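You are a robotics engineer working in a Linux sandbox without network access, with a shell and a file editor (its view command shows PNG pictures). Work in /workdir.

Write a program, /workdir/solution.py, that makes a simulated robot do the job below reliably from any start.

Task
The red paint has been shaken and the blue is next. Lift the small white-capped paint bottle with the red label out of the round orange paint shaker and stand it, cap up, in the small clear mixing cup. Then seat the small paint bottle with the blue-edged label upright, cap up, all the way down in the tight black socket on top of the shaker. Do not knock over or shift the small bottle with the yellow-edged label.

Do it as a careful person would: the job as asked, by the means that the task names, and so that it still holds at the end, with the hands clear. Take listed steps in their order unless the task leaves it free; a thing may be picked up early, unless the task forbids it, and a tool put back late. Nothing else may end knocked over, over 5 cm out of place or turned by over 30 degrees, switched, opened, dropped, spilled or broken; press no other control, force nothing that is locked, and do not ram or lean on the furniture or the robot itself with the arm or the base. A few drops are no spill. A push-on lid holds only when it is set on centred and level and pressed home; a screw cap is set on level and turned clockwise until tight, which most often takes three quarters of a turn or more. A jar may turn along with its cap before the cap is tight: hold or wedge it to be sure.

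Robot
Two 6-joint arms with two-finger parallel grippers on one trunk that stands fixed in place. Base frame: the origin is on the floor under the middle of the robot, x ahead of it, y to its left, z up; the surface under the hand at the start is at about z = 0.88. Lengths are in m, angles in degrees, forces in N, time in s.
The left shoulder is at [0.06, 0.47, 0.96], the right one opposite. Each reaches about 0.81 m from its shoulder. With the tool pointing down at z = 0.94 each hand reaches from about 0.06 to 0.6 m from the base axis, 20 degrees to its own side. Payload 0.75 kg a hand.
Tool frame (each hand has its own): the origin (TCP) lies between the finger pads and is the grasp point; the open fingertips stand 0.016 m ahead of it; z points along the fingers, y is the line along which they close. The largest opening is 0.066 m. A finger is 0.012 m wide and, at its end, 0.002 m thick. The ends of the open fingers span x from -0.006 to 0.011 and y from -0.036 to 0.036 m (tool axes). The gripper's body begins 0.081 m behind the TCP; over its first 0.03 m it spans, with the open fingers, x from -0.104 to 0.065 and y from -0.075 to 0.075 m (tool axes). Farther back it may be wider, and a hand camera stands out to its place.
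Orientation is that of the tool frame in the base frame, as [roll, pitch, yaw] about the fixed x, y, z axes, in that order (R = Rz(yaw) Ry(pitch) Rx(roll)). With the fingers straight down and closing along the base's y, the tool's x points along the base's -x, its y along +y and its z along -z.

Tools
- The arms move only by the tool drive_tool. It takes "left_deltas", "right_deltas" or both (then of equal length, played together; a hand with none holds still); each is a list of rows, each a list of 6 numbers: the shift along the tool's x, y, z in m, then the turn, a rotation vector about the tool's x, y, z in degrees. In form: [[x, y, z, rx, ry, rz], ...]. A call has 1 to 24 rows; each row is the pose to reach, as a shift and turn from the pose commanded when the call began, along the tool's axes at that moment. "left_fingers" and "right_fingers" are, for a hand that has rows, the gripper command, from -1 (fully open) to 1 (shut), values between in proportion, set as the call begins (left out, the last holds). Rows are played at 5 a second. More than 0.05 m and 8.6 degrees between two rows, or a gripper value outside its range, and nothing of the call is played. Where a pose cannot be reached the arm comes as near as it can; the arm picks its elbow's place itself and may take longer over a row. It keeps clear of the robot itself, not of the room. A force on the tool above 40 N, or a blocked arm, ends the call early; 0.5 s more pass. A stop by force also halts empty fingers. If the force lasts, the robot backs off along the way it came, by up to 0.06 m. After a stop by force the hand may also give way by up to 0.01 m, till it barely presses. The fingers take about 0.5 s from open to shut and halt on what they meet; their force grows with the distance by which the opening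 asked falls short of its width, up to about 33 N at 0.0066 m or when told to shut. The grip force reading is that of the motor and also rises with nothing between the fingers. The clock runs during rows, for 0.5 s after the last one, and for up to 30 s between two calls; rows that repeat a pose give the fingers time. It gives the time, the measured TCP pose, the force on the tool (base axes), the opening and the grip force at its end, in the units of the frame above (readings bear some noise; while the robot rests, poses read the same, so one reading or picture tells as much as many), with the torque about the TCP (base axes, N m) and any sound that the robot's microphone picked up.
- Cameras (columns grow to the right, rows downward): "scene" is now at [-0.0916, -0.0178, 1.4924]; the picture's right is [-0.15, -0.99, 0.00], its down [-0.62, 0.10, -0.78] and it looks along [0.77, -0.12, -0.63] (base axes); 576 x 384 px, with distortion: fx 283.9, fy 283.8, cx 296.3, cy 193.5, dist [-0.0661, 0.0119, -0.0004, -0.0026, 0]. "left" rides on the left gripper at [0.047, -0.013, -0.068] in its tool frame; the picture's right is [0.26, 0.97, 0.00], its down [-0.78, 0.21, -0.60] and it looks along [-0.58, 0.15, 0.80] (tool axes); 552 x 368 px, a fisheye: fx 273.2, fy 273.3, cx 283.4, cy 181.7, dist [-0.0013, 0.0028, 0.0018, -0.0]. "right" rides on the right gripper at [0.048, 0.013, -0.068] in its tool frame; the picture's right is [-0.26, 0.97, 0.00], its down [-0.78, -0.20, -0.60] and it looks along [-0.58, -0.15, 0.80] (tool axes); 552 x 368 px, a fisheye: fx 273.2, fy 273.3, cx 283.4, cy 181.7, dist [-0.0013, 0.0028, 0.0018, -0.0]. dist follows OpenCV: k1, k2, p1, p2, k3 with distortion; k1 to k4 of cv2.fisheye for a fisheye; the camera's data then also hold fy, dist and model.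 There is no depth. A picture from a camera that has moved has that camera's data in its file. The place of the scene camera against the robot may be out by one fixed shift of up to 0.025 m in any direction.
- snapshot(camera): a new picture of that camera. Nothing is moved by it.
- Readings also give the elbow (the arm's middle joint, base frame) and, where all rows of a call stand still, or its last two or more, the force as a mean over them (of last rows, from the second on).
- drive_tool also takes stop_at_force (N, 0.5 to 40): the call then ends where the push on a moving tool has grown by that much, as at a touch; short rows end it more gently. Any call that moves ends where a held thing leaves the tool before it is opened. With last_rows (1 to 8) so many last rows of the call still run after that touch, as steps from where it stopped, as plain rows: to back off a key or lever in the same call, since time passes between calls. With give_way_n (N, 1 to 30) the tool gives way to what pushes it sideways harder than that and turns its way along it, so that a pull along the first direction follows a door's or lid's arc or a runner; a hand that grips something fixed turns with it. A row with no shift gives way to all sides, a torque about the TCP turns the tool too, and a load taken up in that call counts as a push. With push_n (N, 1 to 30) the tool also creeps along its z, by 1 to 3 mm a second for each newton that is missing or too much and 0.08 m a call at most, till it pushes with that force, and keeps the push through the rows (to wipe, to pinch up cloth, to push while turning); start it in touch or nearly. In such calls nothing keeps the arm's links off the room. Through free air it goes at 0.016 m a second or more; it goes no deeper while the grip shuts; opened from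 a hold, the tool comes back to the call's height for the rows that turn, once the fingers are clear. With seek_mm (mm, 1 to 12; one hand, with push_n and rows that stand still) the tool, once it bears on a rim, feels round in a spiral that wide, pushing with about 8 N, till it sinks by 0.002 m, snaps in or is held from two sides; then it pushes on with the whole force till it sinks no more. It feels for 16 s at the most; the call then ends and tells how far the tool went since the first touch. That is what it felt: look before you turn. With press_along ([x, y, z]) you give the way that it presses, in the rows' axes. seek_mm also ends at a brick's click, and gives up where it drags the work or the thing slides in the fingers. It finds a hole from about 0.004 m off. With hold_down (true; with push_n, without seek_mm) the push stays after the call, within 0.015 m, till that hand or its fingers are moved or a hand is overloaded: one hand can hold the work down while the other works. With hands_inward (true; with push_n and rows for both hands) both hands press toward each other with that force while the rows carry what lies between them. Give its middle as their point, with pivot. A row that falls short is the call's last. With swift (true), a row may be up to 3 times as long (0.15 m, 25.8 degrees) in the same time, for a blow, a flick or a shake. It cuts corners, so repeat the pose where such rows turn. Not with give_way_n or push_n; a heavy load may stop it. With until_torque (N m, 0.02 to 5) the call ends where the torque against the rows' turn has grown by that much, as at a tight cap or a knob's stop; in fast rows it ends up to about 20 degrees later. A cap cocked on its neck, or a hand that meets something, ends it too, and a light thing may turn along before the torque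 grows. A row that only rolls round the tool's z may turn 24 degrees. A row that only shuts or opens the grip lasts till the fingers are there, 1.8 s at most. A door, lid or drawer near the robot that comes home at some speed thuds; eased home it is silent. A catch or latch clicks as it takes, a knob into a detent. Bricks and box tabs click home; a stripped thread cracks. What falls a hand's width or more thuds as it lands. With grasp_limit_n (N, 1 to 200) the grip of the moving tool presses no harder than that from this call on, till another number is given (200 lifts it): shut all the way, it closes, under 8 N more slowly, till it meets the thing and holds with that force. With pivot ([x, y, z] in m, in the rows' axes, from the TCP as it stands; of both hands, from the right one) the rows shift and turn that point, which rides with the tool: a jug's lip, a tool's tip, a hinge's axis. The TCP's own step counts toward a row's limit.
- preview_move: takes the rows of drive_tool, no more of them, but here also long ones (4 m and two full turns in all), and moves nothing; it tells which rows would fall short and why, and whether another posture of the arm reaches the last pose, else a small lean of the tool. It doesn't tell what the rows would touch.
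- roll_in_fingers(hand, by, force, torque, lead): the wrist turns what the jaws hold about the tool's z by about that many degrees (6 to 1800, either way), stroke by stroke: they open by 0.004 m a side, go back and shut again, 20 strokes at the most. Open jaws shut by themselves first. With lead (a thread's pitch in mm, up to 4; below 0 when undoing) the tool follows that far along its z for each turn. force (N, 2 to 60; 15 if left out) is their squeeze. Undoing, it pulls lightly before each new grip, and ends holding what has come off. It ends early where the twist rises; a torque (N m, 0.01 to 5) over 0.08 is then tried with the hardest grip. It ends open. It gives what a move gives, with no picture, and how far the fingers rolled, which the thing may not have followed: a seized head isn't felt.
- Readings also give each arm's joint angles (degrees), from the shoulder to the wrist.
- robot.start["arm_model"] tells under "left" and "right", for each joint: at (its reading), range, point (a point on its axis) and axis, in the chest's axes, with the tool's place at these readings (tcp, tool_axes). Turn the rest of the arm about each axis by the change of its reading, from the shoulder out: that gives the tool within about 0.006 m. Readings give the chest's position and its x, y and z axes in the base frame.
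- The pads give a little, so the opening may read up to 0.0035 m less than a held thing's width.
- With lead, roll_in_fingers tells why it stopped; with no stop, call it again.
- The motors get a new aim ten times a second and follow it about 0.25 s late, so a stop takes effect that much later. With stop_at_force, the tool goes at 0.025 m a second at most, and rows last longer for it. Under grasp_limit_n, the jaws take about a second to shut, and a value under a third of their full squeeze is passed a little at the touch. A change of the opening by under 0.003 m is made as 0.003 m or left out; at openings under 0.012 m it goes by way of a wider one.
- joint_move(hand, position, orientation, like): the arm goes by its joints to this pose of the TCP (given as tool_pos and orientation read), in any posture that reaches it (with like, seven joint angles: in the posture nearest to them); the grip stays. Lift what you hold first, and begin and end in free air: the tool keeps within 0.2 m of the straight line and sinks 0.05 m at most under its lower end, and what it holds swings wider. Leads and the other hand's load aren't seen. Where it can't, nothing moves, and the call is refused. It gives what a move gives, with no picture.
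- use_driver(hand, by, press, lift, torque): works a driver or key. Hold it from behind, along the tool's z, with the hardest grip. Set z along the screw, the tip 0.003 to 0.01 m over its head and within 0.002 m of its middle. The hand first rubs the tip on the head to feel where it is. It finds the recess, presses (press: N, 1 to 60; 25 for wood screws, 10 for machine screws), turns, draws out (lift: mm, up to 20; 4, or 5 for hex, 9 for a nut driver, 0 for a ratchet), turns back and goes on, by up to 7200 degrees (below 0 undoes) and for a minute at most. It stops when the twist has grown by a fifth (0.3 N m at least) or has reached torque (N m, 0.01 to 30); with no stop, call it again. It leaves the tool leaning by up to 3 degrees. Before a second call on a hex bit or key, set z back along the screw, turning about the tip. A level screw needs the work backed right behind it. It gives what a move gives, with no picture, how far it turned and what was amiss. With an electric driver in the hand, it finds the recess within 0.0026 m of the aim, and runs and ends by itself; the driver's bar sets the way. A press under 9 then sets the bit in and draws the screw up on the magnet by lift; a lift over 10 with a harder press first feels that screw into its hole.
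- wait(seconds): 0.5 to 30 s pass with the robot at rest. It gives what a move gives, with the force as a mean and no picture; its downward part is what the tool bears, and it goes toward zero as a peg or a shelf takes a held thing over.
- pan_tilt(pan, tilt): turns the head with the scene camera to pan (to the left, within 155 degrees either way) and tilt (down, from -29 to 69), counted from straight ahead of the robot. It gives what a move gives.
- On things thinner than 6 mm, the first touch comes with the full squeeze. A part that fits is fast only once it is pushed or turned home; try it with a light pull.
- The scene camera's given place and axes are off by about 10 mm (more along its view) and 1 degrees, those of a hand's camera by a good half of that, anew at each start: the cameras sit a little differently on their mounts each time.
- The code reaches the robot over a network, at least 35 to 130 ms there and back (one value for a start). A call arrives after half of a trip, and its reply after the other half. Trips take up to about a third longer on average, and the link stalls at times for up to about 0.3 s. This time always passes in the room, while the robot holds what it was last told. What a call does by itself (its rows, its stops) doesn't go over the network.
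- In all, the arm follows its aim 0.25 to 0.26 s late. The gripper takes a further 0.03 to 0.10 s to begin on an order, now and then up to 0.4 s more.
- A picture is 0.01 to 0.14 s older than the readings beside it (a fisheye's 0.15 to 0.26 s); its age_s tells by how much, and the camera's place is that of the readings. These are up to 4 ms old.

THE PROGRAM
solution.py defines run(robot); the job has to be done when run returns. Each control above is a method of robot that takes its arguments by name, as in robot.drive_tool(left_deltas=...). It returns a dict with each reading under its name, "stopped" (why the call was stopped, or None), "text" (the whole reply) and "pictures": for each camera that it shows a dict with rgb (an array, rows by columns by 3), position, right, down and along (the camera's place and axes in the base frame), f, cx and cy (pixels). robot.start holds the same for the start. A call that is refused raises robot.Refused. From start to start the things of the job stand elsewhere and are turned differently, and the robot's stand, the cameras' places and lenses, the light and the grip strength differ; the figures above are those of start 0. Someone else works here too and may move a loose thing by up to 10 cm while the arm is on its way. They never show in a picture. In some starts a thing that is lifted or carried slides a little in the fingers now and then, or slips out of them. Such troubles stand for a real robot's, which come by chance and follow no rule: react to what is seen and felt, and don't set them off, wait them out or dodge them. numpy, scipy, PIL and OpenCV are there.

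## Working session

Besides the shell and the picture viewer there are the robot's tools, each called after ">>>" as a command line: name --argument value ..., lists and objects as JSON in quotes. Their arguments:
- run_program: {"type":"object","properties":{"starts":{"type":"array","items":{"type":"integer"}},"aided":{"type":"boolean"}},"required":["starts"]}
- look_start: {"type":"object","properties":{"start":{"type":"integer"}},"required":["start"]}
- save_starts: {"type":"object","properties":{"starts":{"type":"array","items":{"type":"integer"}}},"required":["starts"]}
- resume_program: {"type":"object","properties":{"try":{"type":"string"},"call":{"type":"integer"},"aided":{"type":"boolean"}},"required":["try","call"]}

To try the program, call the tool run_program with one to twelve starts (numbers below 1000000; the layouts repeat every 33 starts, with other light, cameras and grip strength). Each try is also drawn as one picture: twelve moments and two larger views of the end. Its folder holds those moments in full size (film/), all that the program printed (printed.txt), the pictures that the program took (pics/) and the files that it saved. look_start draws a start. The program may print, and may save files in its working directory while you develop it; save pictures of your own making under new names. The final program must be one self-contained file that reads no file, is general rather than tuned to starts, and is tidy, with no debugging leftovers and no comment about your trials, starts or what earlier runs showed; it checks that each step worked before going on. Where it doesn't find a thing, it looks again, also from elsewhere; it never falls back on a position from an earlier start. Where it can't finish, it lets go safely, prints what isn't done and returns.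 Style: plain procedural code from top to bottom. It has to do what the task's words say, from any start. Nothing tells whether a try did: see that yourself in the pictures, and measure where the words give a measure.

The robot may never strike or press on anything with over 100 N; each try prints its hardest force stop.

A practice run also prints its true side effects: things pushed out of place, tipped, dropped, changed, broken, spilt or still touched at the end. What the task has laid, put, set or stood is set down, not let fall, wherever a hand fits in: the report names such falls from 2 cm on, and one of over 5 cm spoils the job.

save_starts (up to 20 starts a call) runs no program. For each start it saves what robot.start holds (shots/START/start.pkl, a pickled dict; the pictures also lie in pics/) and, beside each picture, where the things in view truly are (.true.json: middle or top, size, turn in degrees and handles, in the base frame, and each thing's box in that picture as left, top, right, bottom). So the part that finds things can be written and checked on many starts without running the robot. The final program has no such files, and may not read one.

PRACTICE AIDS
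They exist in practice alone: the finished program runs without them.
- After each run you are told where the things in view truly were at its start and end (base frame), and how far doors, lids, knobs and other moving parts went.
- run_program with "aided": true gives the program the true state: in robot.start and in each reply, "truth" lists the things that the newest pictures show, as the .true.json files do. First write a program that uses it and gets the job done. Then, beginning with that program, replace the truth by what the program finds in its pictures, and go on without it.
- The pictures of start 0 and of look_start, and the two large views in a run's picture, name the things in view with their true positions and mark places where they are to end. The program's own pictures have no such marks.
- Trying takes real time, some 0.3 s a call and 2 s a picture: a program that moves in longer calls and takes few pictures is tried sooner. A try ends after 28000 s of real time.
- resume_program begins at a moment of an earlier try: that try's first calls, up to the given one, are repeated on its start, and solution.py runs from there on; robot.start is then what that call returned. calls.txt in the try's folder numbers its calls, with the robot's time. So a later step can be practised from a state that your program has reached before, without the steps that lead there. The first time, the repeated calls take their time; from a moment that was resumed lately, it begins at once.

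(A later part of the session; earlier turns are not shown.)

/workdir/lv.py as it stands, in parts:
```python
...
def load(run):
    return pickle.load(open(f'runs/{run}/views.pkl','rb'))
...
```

View /workdir/v/m.png

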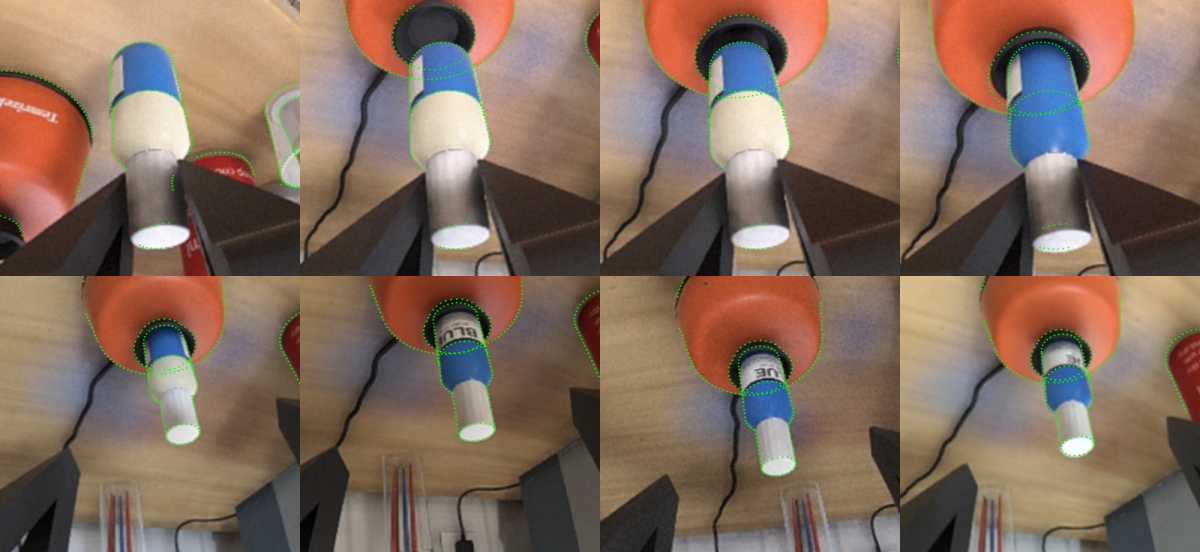

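```bash
cd /workdir && python3 - <<'P'
import pickle,numpy as np,glob,re
for run in ('014_start1','014_start16','014_start17','014_start25','016_start26','016_start19','012_start13','012_start24'):
    st,calls=pickle.load(open(f'runs/{run}/calls.pkl','rb'))
    out=[]; s=None
    for i,(n,kw,r) in enumerate(calls,1):
        T=r.get('truth') or []
        k=[t for t in T if t['name']=='paint shaker cup']
        if not k: continue
        k=k[0]; b=[t for t in T if t['name']=='paint bottle' and np.hypot(*(np.array(t['centre'])-k['centre'])[:2])<.006 and t['centre'][2]<1.003]
        if b and i>len(calls)*.7 and n=='drive_tool': out.append('%d/%.1f'%(round((b[0]['centre'][2]-.988)*1e3),k['now']*1e3))
        extra=[l for l in r['text'].split('\n') if 'heard' in l]
        if extra and i>len(calls)*.7: out.append(str(extra))
    print(run,' '.join(out[:22]))
    L=open(f'runs/{run}/notes.txt').read().split('stage shaker 0.014')[-1]
    print('     ',[(a,b.split()[-1]) for a,b in re.findall(r'## down (\S+) \[(.*?)\]',L)])
P
```

```text
014_start1 14/-0.0 13/-0.0 6/-0.0 0/0.1 -2/1.5 -4/4.0 -4/4.0 -4/4.0 -4/4.0 -4/3.9 -3/2.9 0/-0.0 0/-0.0 0/-0.0 0/-0.0 0/-0.0 0/-0.0 0/-0.0 0/-0.0 0/-0.0 0/-0.0 0/-0.0
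      [('-0.001', '-0.8'), ('0.001', '-2.'), ('0.003', '-4.6'), ('0.005', '-4.7'), ('0.007', '-4.5'), ('0.009', '-4.6')]
014_start16 12/-0.0 3/-0.0 2/0.8 0/-0.0 0/0.1 -4/4.0 -4/4.0 -3/3.6 -2/2.7 0/-0.0 0/-0.0 0/-0.0 0/-0.0 0/-0.0 0/-0.0 0/-0.0 0/-0.0 0/-0.0 0/-0.0 0/-0.0
      [('-0.001', '2.6'), ('0.001', '1.2'), ('0.003', '1.'), ('0.005', '-3.'), ('0.007', '-2.9')]
014_start17 11/-0.0 10/-0.0 14/-0.0 6/-0.0 0/0.1 -1/0.8 -2/1.7 -2/2.6 -2/2.4 -1/1.4 0/-0.0 0/-0.0 0/-0.0 0/-0.0 0/-0.0 0/-0.0 0/-0.0 0/-0.0 0/-0.0 0/-0.0 0/-0.0
      [('-0.001', '0.7'), ('0.001', '-0.'), ('0.003', '-0.9'), ('0.005', '-1.3')]
014_start25 12/-0.0 11/-0.0 13/-0.0 13/-0.0 13/-0.0 14/-0.0 9/-0.0 1/1.2 -2/2.0 -3/3.2 -4/4.0 -4/4.0 -4/4.0 -3/2.9 -2/2.2 0/-0.0 0/-0.0 0/-0.0 0/-0.0 0/-0.0 0/-0.0 0/-0.0
      [('-0.001', '0.4'), ('0.001', '-2.5'), ('0.003', '-3.5'), ('0.005', '-4.1'), ('0.007', '-4.3'), ('0.009', '-4.4')]
016_start26 13/-0.0 8/-0.0 8/-0.0 11/-0.0 0/-0.0 0/0.0 -2/1.5 -2/2.0 -2/2.5 -1/1.2 0/0.5 0/-0.0 0/-0.0 0/-0.0 0/-0.0 0/-0.0 0/-0.0 0/-0.0 0/-0.0 0/-0.0 0/-0.0 0/-0.0
      [('-0.001', '0.6'), ('0.001', '-1.1'), ('0.003', '-1.6'), ('0.005', '-2.')]
016_start19 12/-0.0 12/-0.0 12/-0.0 2/0.5 -2/2.5 -4/3.8 -4/4.0 -4/4.0 -4/4.0 -4/4.0 -4/3.9 -3/2.7 0/0.4 0/-0.0 0/-0.0 0/-0.0 0/-0.0 0/-0.0 0/-0.0 0/-0.0 0/-0.0 0/-0.0
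      [('-0.001', '-2.5'), ('0.001', '-3.8'), ('0.003', '-4.7'), ('0.005', '-4.9'), ('0.007', '-4.9'), ('0.009', '-5.2')]
012_start13 14/-0.0 13/-0.0 5/-0.0 1/-0.0 0/0.4 -2/2.3 -3/3.5 -3/3.3 -3/2.7 -2/2.0 -1/1.5 0/1.0 0/-0.0 0/-0.0 0/-0.0 0/-0.0 0/-0.0 0/-0.0 0/-0.0 0/-0.0 0/-0.0 0/-0.0
      [('-0.001', '1.5'), ('0.001', '0.2'), ('0.003', '-1.8'), ('0.005', '-3.4'), ('0.007', '-3.9')]
012_start24 14/-0.0 14/-0.0 11/-0.0 14/-0.0 6/-0.0 1/0.9 -1/1.3 -2/2.4 -2/1.8 -2/1.9 0/-0.0 1/-0.0 0/-0.0 0/-0.0 0/-0.0 0/-0.0 0/-0.0 0/-0.0 0/-0.0 0/-0.0 0/-0.0 0/-0.0
      [('-0.001', '0.8'), ('0.001', '-0.9'), ('0.003', '-2.5'), ('0.005', '-2.3'), ('0.007', '-2.5')]
```

```bash
cd /workdir && python3 - <<'P'
import cv2,numpy as np
ims=[cv2.imread(f'runs/{r}/map.png')[60:270,110:440] for r in ('016_start19','016_start26','014_start25','014_start1','014_start16','014_start17')]
ims=[cv2.resize(i,None,fx=1.5,fy=1.5,interpolation=cv2.INTER_NEAREST) for i in ims]
cv2.imwrite('v/m.png',np.vstack([np.hstack(ims[:3]),np.hstack(ims[3:])]))
P
```

```text
(no output)
```

View /workdir/v/m.png

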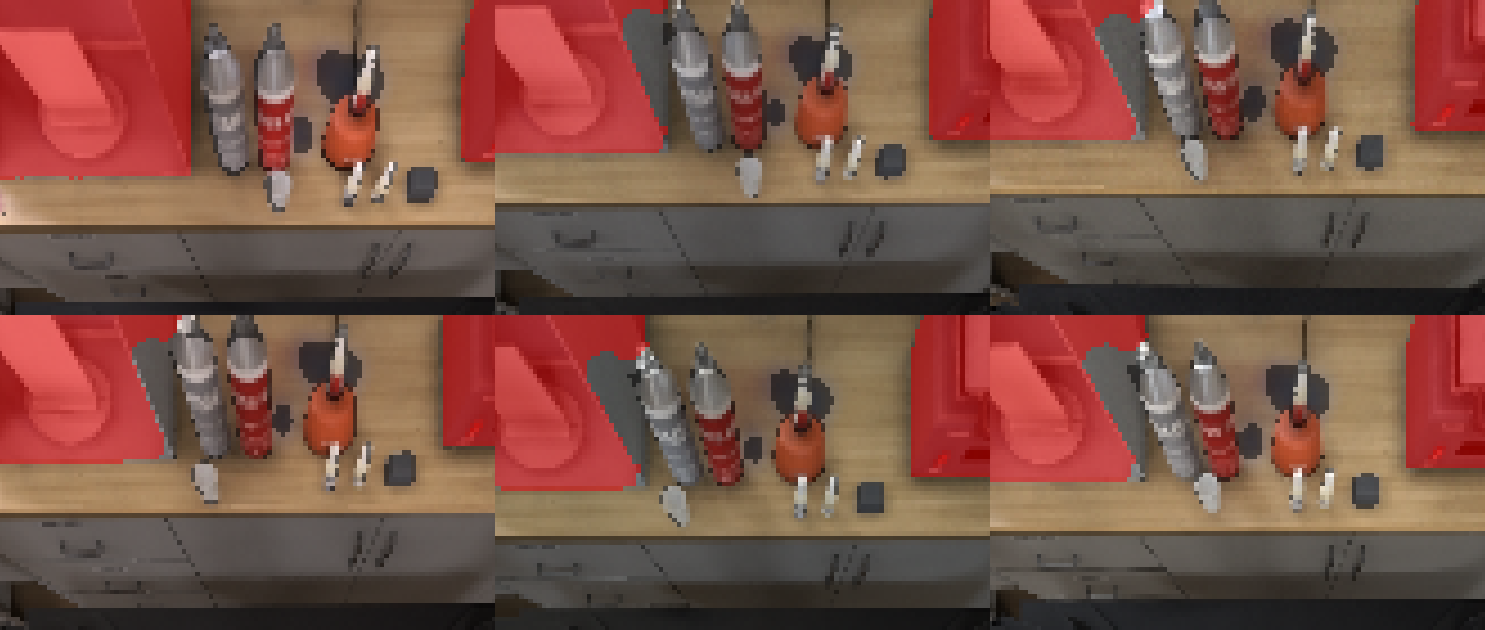

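```bash
cd /workdir && wc -l src/*.py && cat mk.sh && cat src/a_head.py src/b_vision.py
```

```text
   53 src/a_head.py
  311 src/b_vision.py
  193 src/c_arm.py
  287 src/d_estimate.py
  231 src/e_plan.py
  488 src/f_task.py
   99 src/z_debug.py
 1662 total
cd /workdir; cat src/{a_head,b_vision,c_arm,d_estimate,e_plan,f_task,z_debug}.py > solution.py; python3 -c "exec(open('solution.py').read())"
"""Moves the red paint bottle from the shaker to the mixing cup, then seats the blue one.

Everything on the bench is round, so each thing is found by fitting its outline in the
pictures.  The same fits calibrate the arm and its camera while the job goes on.
Lengths are in m and angles in radians, unless a name or a comment says otherwise.
"""
from types import SimpleNamespace

import cv2
import numpy as np
from scipy.spatial.transform import Rotation

UP = np.array([0.0, 0.0, 1.0])
BENCH = 0.88
SEAT = BENCH + 0.071        # floor of the shaker's socket
CUP_FLOOR = BENCH + 0.004
BED = BENCH + 0.0127        # axis of a lying bottle


def round_shape(profile, rings, body):
    """A body of revolution, given in mm from the foot up.

    profile: (height, radius, colour within the outline at this corner, and on the side above it);
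    None leaves that piece of the outline out.  rings: (height, radius, colour above the ring) of
    circles that show as edges.  body: a colour, and heights at which the side has it.
    """
    return SimpleNamespace(profile=np.array([row[:2] for row in profile]) / 1000,
                           corners=[row[2] for row in profile], sides=[row[3] for row in profile],
                           rings=[(z / 1000, r / 1000, colour) for z, r, colour in rings],
                           colour=body[0], heights=np.array(body[1]) / 1000)


BOTTLE = round_shape([(0, 13, 'not pale', 'any'), (31.5, 13.15, None, 'any'), (45.6, 13.3, 'any', 'any'),
                      (52.4, 8.9, None, 'any'), (78, 8.5, None, None)],
                     [(31.5, 13.15, 'pale'), (78, 8.5, 'any')], ('pale', (36, 42, 48, 58, 66, 74)))
SHAKER = round_shape([(0, 56.6, 'dark', None), (4, 56.6, None, 'orange'), (46, 46.6, 'orange', 'orange'),
                      (53, 44.8, 'orange', 'orange'), (58.2, 40, 'orange', 'orange'), (60.9, 32, 'orange', None),
                      (62, 8, None, None), (66.5, 8, None, None), (66.6, 15.8, 'dark', 'dark'),
                      (77.3, 19.7, 'dark', 'dark'), (78.9, 17.6, 'dark', None)], [], ('orange', (15, 30, 45, 55)))
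CUP = round_shape([(0, 20.2, 'any', 'any'), (50, 26.2, None, None)], [(50, 26.2, 'any')],
                  ('pale', (8, 18, 28, 38, 46)))
CAN = round_shape([(0, 33.8, 'any', 'any'), (148, 34, None, None), (178, 14, None, None), (197, 6, None, None)],
                  [], ('not wood', (20, 60, 100, 140, 160)))

# Edges of a finger near its tip, in the tool frame, with y counted outward from the pad.
FINGER_EDGES = np.array([[(14.7, 17.9, -20), (7.4, 2.2, 16)], [(4, 0, 15.9), (-1.2, 0, 15.9)],
                         [(-2.9, 0.1, 14), (-16.7, 4, -24)]]) / 1000


class Trouble(Exception):
    """A step did not work out."""


# ---------------------------------------------------------------- geometry

def turn(vector):
    return cv2.Rodrigues(np.asarray(vector, float))[0]


def turn_vector(matrix):
    return Rotation.from_matrix(matrix).as_rotvec()


def unit(v):
    return v / (np.linalg.norm(v, axis=-1, keepdims=True) + 1e-12)


def nearest_rotation(matrix):
    u, _, v = np.linalg.svd(np.asarray(matrix, float))
    return u @ v


def frame_on(axis):
    """A rotation whose third column is the axis."""
    helper = np.eye(3)[0] if abs(axis[0]) < 0.9 else np.eye(3)[1]
    second = unit(np.cross(axis, helper))
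    return np.column_stack([np.cross(second, axis), second, axis])


def angle_between(a, b):
    return np.arccos(np.clip(np.dot(unit(a), unit(b)), -1, 1))


def is_lying(axis):
    return axis[2] < 0.5


def flat_distance(a, b):
    return float(np.hypot(a[0] - b[0], a[1] - b[1]))


# ---------------------------------------------------------------- pictures

def make_view(picture):
    """A picture with its camera and the images that the searches need."""
    rgb = cv2.GaussianBlur(picture['rgb'].astype(np.float32) / 255, (0, 0), 0.7)
    mix = np.array([[33, 33, 33], [90, -90, 0], [45, 45, -90]], np.float32)
    view = SimpleNamespace(
        p=np.array(picture['position'], float), lens=picture, rgb=rgb, opponent=rgb @ mix.T,
        R=nearest_rotation(np.column_stack([picture['right'], picture['down'], picture['along']])),
        masked=np.zeros(rgb.shape[:2], np.uint8))
    smooth = cv2.GaussianBlur(view.opponent, (0, 0), 0.8)
    view.slopes = [cv2.Sobel(smooth, cv2.CV_32F, *order) / 8 for order in ((1, 0), (0, 1))]
    view.colours = colour_classes(rgb)
    return view


def colour_classes(rgb):
    """How pale, orange, red, blue and yellow each pixel is, judged against the bench's wood."""
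    total = rgb.sum(2) + 0.05
    warm, green = (rgb[..., 0] - rgb[..., 2]) / total, rgb[..., 1] / total
    wood = (warm > 0.11) & (warm < 0.3) & (green > 0.305) & (total > 0.8) & (rgb[..., 0] < 0.97)
    if wood.sum() > 2000:
        tint = np.median(rgb[wood], axis=0)
        rgb = rgb * (np.array([0.71, 0.58, 0.39], np.float32) / tint) * (tint.sum() / 1.68)
        total = rgb.sum(2) + 0.05
        warm, green = (rgb[..., 0] - rgb[..., 2]) / total, rgb[..., 1] / total

    def ramp(value, zero, one):
        return np.clip((value - zero) / (one - zero), 0, 1).astype(np.float32)

    pale = ramp(warm, 0.15, 0.10) * ramp(warm, -0.12, -0.06) * ramp(total, 0.6, 0.9)
    return {'pale': pale, 'not pale': 1 - pale, 'dark': ramp(total / np.median(total), 0.62, 0.42),
            'orange': ramp(warm, 0.24, 0.32) * ramp(green, 0.31, 0.29) * ramp(green, 0.17, 0.21),
            'red': ramp(warm, 0.24, 0.34) * ramp(green, 0.23, 0.19),
            'blue': ramp(warm, -0.03, -0.13),
            'yellow': ramp(warm, 0.21, 0.29) * ramp(green, 0.32, 0.345),
            'not wood': 1 - ramp(abs(warm - 0.185), 0.09, 0.06) * ramp(green, 0.29, 0.31)}


def project(view, points):
    q = (points - view.p) @ view.R
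    lens, k = view.lens, view.lens['dist']
    if lens['model'] == 'fisheye':
        r = np.hypot(q[..., 0], q[..., 1]) + 1e-12
        t = np.arctan2(r, q[..., 2])
        t2 = t * t
        scale = t * (1 + t2 * (k[0] + t2 * (k[1] + t2 * (k[2] + t2 * k[3])))) / r
        x, y = q[..., 0] * scale, q[..., 1] * scale
    else:
        depth = np.maximum(q[..., 2], 1e-3)
        a, b = q[..., 0] / depth, q[..., 1] / depth
        r2 = np.minimum(a * a + b * b, 3)
        scale = 1 + r2 * (k[0] + r2 * (k[1] + r2 * k[4]))
        x = a * scale + 2 * k[2] * a * b + k[3] * (r2 + 2 * a * a)
        y = b * scale + k[2] * (r2 + 2 * b * b) + 2 * k[3] * a * b
    return np.stack([lens['f'] * x + lens['cx'], lens['fy'] * y + lens['cy']], -1)


def sample(image, pixels, how=cv2.INTER_LINEAR):
    """The image's values at an array of (column, row) places of any shape."""
    flat = pixels.reshape(-1, 2).astype(np.float32)
    grid = np.resize(flat, (len(flat) // 1024 + 1, 1024, 2))
    values = cv2.remap(image, grid, None, how, borderMode=cv2.BORDER_REPLICATE)
    return values.reshape((-1,) + image.shape[2:])[:len(flat)].reshape(pixels.shape[:-1] + image.shape[2:])


def in_sight(view, pixels):
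    height, width = view.masked.shape
    inside = (pixels > 3).all(-1) & (pixels < [width - 4, height - 4]).all(-1)
    return inside & (sample(view.masked, pixels, cv2.INTER_NEAREST) == 0)


def image_normals(view, points, tangents):
    pixels = project(view, points)
    along = unit(project(view, points + 1e-4 * tangents) - pixels)
    return pixels, np.stack([-along[..., 1], along[..., 0]], -1)


def nearest_edges(view, pixels, normals, reach, inner=()):
    """Looks along each normal for an edge, best one with the named colour behind it.

    Gives where the edges are and how much each counts.
    """
    steps = np.arange(-reach - 1, reach + 1.01, 0.5)
    line = pixels[:, None] + normals[:, None] * steps[:, None]
    along = normals[:, None, ::-1] * [1, -1]
    colours = sum(sample(view.opponent, line + k * along, cv2.INTER_CUBIC) for k in (-1.5, 0, 1.5)) / 3
    slope = np.linalg.norm(colours[:, 2:] - colours[:, :-2], axis=2)
    before, middle, after = slope[:, :-2], slope[:, 1:-1], slope[:, 2:]
    steps, fitting = steps[2:-2], np.ones(middle.shape)
    for name in set(inner) - {'any'}:
        rows = inner == name
        fitting[rows] = 0.15 + 0.85 * sample(view.colours[name], line[rows, 2:-2] - 2 * normals[rows, None])
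    merit = np.minimum(middle, 6 + 0.1 * middle) * np.exp(-(steps / reach) ** 2) * fitting
    merit *= (middle >= before) & (middle > after)
    best = np.arange(len(pixels)), merit.argmax(1)
    bend = np.minimum(before[best] - 2 * middle[best] + after[best], -1e-6)
    found = merit[best] > 0.7
    shift = found * (steps[best[1]] + 0.25 * (before[best] - after[best]) / bend)
    return pixels + normals * shift[:, None], found * np.minimum(middle[best] / 5, 1) * np.minimum(2 * fitting[best], 1)


# ---------------------------------------------------------------- round things in a picture

def covered(points, eye, solids):
    """Which points are hidden from the eye by solids, each given as (shape, foot, axis)."""
    path = points[:, None] + unit(eye - points)[:, None] * np.geomspace(0.002, 0.25, 48)[:, None]
    hidden = np.zeros(len(points), bool)
    for shape, foot, axis in solids:
        height = (path - foot) @ axis
        radius = np.linalg.norm(path - foot - height[..., None] * axis, axis=2)
        hidden |= (radius < np.interp(height, *shape.profile.T, left=0, right=0) - 0.0003).any(1)
    return hidden


def outline(view, shape, foot, axis, spacing):
    """The edges of a shape that the camera sees, so many pixels apart.

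    Gives their points, tangents (whose image normals point outward) and inner colours.
    """
    frame = frame_on(axis)
    eye = (view.p - foot) @ frame
    away, bearing = np.hypot(eye[0], eye[1]), np.arctan2(eye[1], eye[0])
    step = spacing * np.linalg.norm(eye - [0, 0, 0.04]) / view.lens['f']
    rise = np.diff(shape.profile, axis=0)
    faces = np.vstack([(-1, 0), unit(rise[:, ::-1] * [-1, 1]), (1, 0)])      # normals as (up, out)
    pieces = []

    def spatial(up, out, a):
        return np.column_stack([out * np.cos(a), out * np.sin(a), up + 0 * a])

    def add_circle(z, r, colour, outward, faces=None):
        a = np.linspace(0, 2 * np.pi, max(8, int(5 * r / step)), endpoint=False)
        if faces is not None:
            facing = faces[:, :1] * (eye[2] - z) + faces[:, 1:] * (away * np.cos(a) - r)
            a = a[facing[0] * facing[1] < 0]
        a = a + bearing
        pieces.append((spatial(z, r, a), spatial(0, 1, a + np.pi / 2), spatial(*outward, a), [colour] * len(a)))

    for i, (z, r) in enumerate(shape.profile):
        if shape.corners[i]:
            add_circle(z, r, shape.corners[i], faces[i] + faces[i + 1], faces[i:i + 2])
        if shape.sides[i]:
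            grazing = (r + rise[i, 1] / rise[i, 0] * (eye[2] - z)) / (away + 1e-9)
            for a in bearing + np.array([-1, 1]) * np.arccos(grazing) if abs(grazing) < 1 else ():
                line = spatial(*rise[i], a)[0]
                count = int(np.linalg.norm(np.cross(line, unit(eye - spatial(z, r, a)[0]))) / step + 0.5)
                t, a = (np.arange(count) + 0.5) / max(count, 1), np.full(count, a)
                pieces.append((spatial(z, r, a) + t[:, None] * line, unit(spatial(*rise[i], a)),
                               spatial(*faces[i + 1], a), [shape.sides[i]] * count))
    for z, r, colour in shape.rings:
        add_circle(z, r, colour, (-1, 0))
    points, tangents, outward, colours = (np.concatenate(part) for part in zip(*pieces))
    tangents *= np.where((np.cross(points - eye, tangents) * outward).sum(1) < 0, -1, 1)[:, None]
    points, tangents = points @ frame.T + foot, tangents @ frame.T
    facing = ~covered(points, view.p, [(shape, foot, axis)])
    return points[facing], tangents[facing], colours[facing]


def surface(view, shape, foot, axis, heights, bearings=(-0.8, -0.3, 0.3, 0.8)):
    """Points on the side of a shape that faces the camera."""
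    toward = unit(np.cross(axis, np.cross(view.p - foot, axis)))
    across = np.cross(axis, toward)
    return np.array([foot + z * axis + np.interp(z, *shape.profile.T) * (np.cos(a) * toward + np.sin(a) * across)
                     for z in heights for a in bearings])


def match_scores(view, shape, foot, axis, shifts, solids):
    """How well the picture shows the shape at each shift from a pose; 1 is a perfect match."""
    scores = np.zeros(len(shifts))
    marks = surface(view, shape, foot, axis, shape.heights)
    marks = marks[~covered(marks, view.p, solids)]
    if not len(marks):
        return scores
    pixels = project(view, marks + shifts[:, None])
    seen = in_sight(view, pixels)
    colour = (sample(view.colours[shape.colour], pixels) * seen).sum(1) / np.maximum(seen.sum(1), 8)
    likely = colour > 0.35
    if not likely.any():
        return scores
    points, tangents, _ = outline(view, shape, foot, axis, 3)
    keep = np.linspace(0, len(points) - 1, min(len(points), 70)).astype(int)
    least = 0.6 * len(keep)
    keep = keep[~covered(points[keep], view.p, solids)]
    if len(keep) < 10:
        return scores
    normals = image_normals(view, points[keep], tangents[keep])[1]
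    pixels = project(view, points[keep] + shifts[likely, None])
    seen = in_sight(view, pixels)
    dx, dy = (sample(slope, pixels) for slope in view.slopes)
    across = np.linalg.norm(dx * normals[:, :1] + dy * normals[:, 1:], axis=2)
    along = np.linalg.norm(dy * normals[:, :1] - dx * normals[:, 1:], axis=2)
    edge = np.maximum(across - along, 0) / (across + along + 1.0)
    scores[likely] = 1.5 * colour[likely] * (edge * seen).sum(1) / np.maximum(seen.sum(1), least)
    return scores


def search(view, shape, centre, radius, axes=(UP,), solids=(), count=3):
    """The likeliest poses of a shape whose foot is level with centre and within radius of it.

    Gives (score, foot, axis), best first.
    """
    distance = np.linalg.norm(view.p - centre)
    tile = min(2 * radius, 0.25 * distance)
    ticks = np.linspace(-tile / 2, tile / 2, int(tile * view.lens['f'] / distance / 1.7) + 2)
    shifts = np.stack(np.meshgrid(ticks, ticks, [0.0]), -1).reshape(-1, 3)
    tiles = int(np.ceil(2 * radius / tile - 1e-6))
    offsets = (np.arange(tiles) - (tiles - 1) / 2) * tile
    found, best, apart = [], [], 1.5 * shape.profile[:, 1].max()
    for middle in centre + np.stack(np.meshgrid(offsets, offsets, [0.0]), -1).reshape(-1, 3):
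        if flat_distance(middle, centre) < radius + tile / 2:
            for axis in axes:
                scores = match_scores(view, shape, middle, axis, shifts, solids)
                scores *= np.linalg.norm(middle + shifts - centre, axis=1) < 1.1 * radius
                found += [(scores[i], middle + shifts[i], axis) for i in np.argsort(-scores)[:40] if scores[i] > 0.25]
    for score, foot, axis in sorted(found, key=lambda candidate: -candidate[0]):
        if len(best) < count and all(flat_distance(foot + 0.035 * axis, f + 0.035 * a) > apart for _, f, a in best):
            best.append((score, foot, axis))
    return best


def fit(view, shape, foot, axis, solids=(), spread=(0.015, 0.08), reaches=(5, 4, 3, 2, 2)):
    """Refines a pose on the picture's edges; spread tells how far it may shift and tilt.

    Gives the foot, the axis, their covariance (shift, then tilt) and the share of the
    visible outline that lies on an edge; or None if too little of the shape is in sight.
    """
    frame, start, x = frame_on(axis), foot + 0.04 * axis, np.zeros(5)
    prior = np.diag(1 / np.repeat(spread, [3, 2]) ** 2)

    def pose(x):
        rotation = turn(frame[:, :2] @ x[3:]) @ frame
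        return start + x[:3] - 0.04 * rotation[:, 2], rotation

    def misses(x):
        foot, rotation = pose(x)
        return ((project(view, local @ rotation.T + foot) - edges) * normals).sum(1)

    for reach in reaches:
        foot, rotation = pose(x)
        points, tangents, colours = outline(view, shape, foot, rotation[:, 2], 2.5)
        pixels, normals = image_normals(view, points, tangents)
        seen = in_sight(view, pixels) & ~covered(points, view.p, solids)
        if seen.sum() < max(16, 0.12 * len(seen)):
            return None
        local, normals = (points[seen] - foot) @ rotation, normals[seen]
        edges, strength = nearest_edges(view, pixels[seen], normals, reach, colours[seen])
        for _ in range(3):
            miss = misses(x)
            jacobian = np.column_stack([(misses(x + 1e-5 * e) - miss) / 1e-5 for e in np.eye(5)])
            weight = strength / (1 + (3 * miss / reach) ** 2) ** 2
            information = jacobian.T @ (jacobian * weight[:, None])
            x = x - np.linalg.solve(information + prior, jacobian.T @ (weight * miss) + prior @ x)
    foot, rotation = pose(x)
    return SimpleNamespace(foot=foot, axis=rotation[:, 2], seen=seen.mean(),
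                           covariance=np.linalg.inv(information + 0.01 * prior),
                           quality=np.mean((abs(misses(x)) < 0.8) & (strength > 0.3)))


def label_colour(view, foot, axis, solids=()):
    """'red', 'blue' or 'yellow' by the label's coloured edges, or None if they don't show."""
    bands = [surface(view, BOTTLE, foot, axis, heights, np.linspace(-0.9, 0.9, 9))
             for heights in ((0.001, 0.002, 0.003), (0.0285, 0.0297, 0.031))]
    shares = dict(red=0.0, blue=0.0, yellow=0.0)
    for points in bands:
        pixels = project(view, points)
        seen = (in_sight(view, pixels) & ~covered(points, view.p, solids)).reshape(3, -1)
        for name in shares:
            shares[name] += (sample(view.colours[name], pixels).reshape(3, -1) * seen).max(0).mean()
    first, second = sorted(shares, key=shares.get, reverse=True)[:2]
    return first if shares[first] > 0.15 + 2 * shares[second] else None
```

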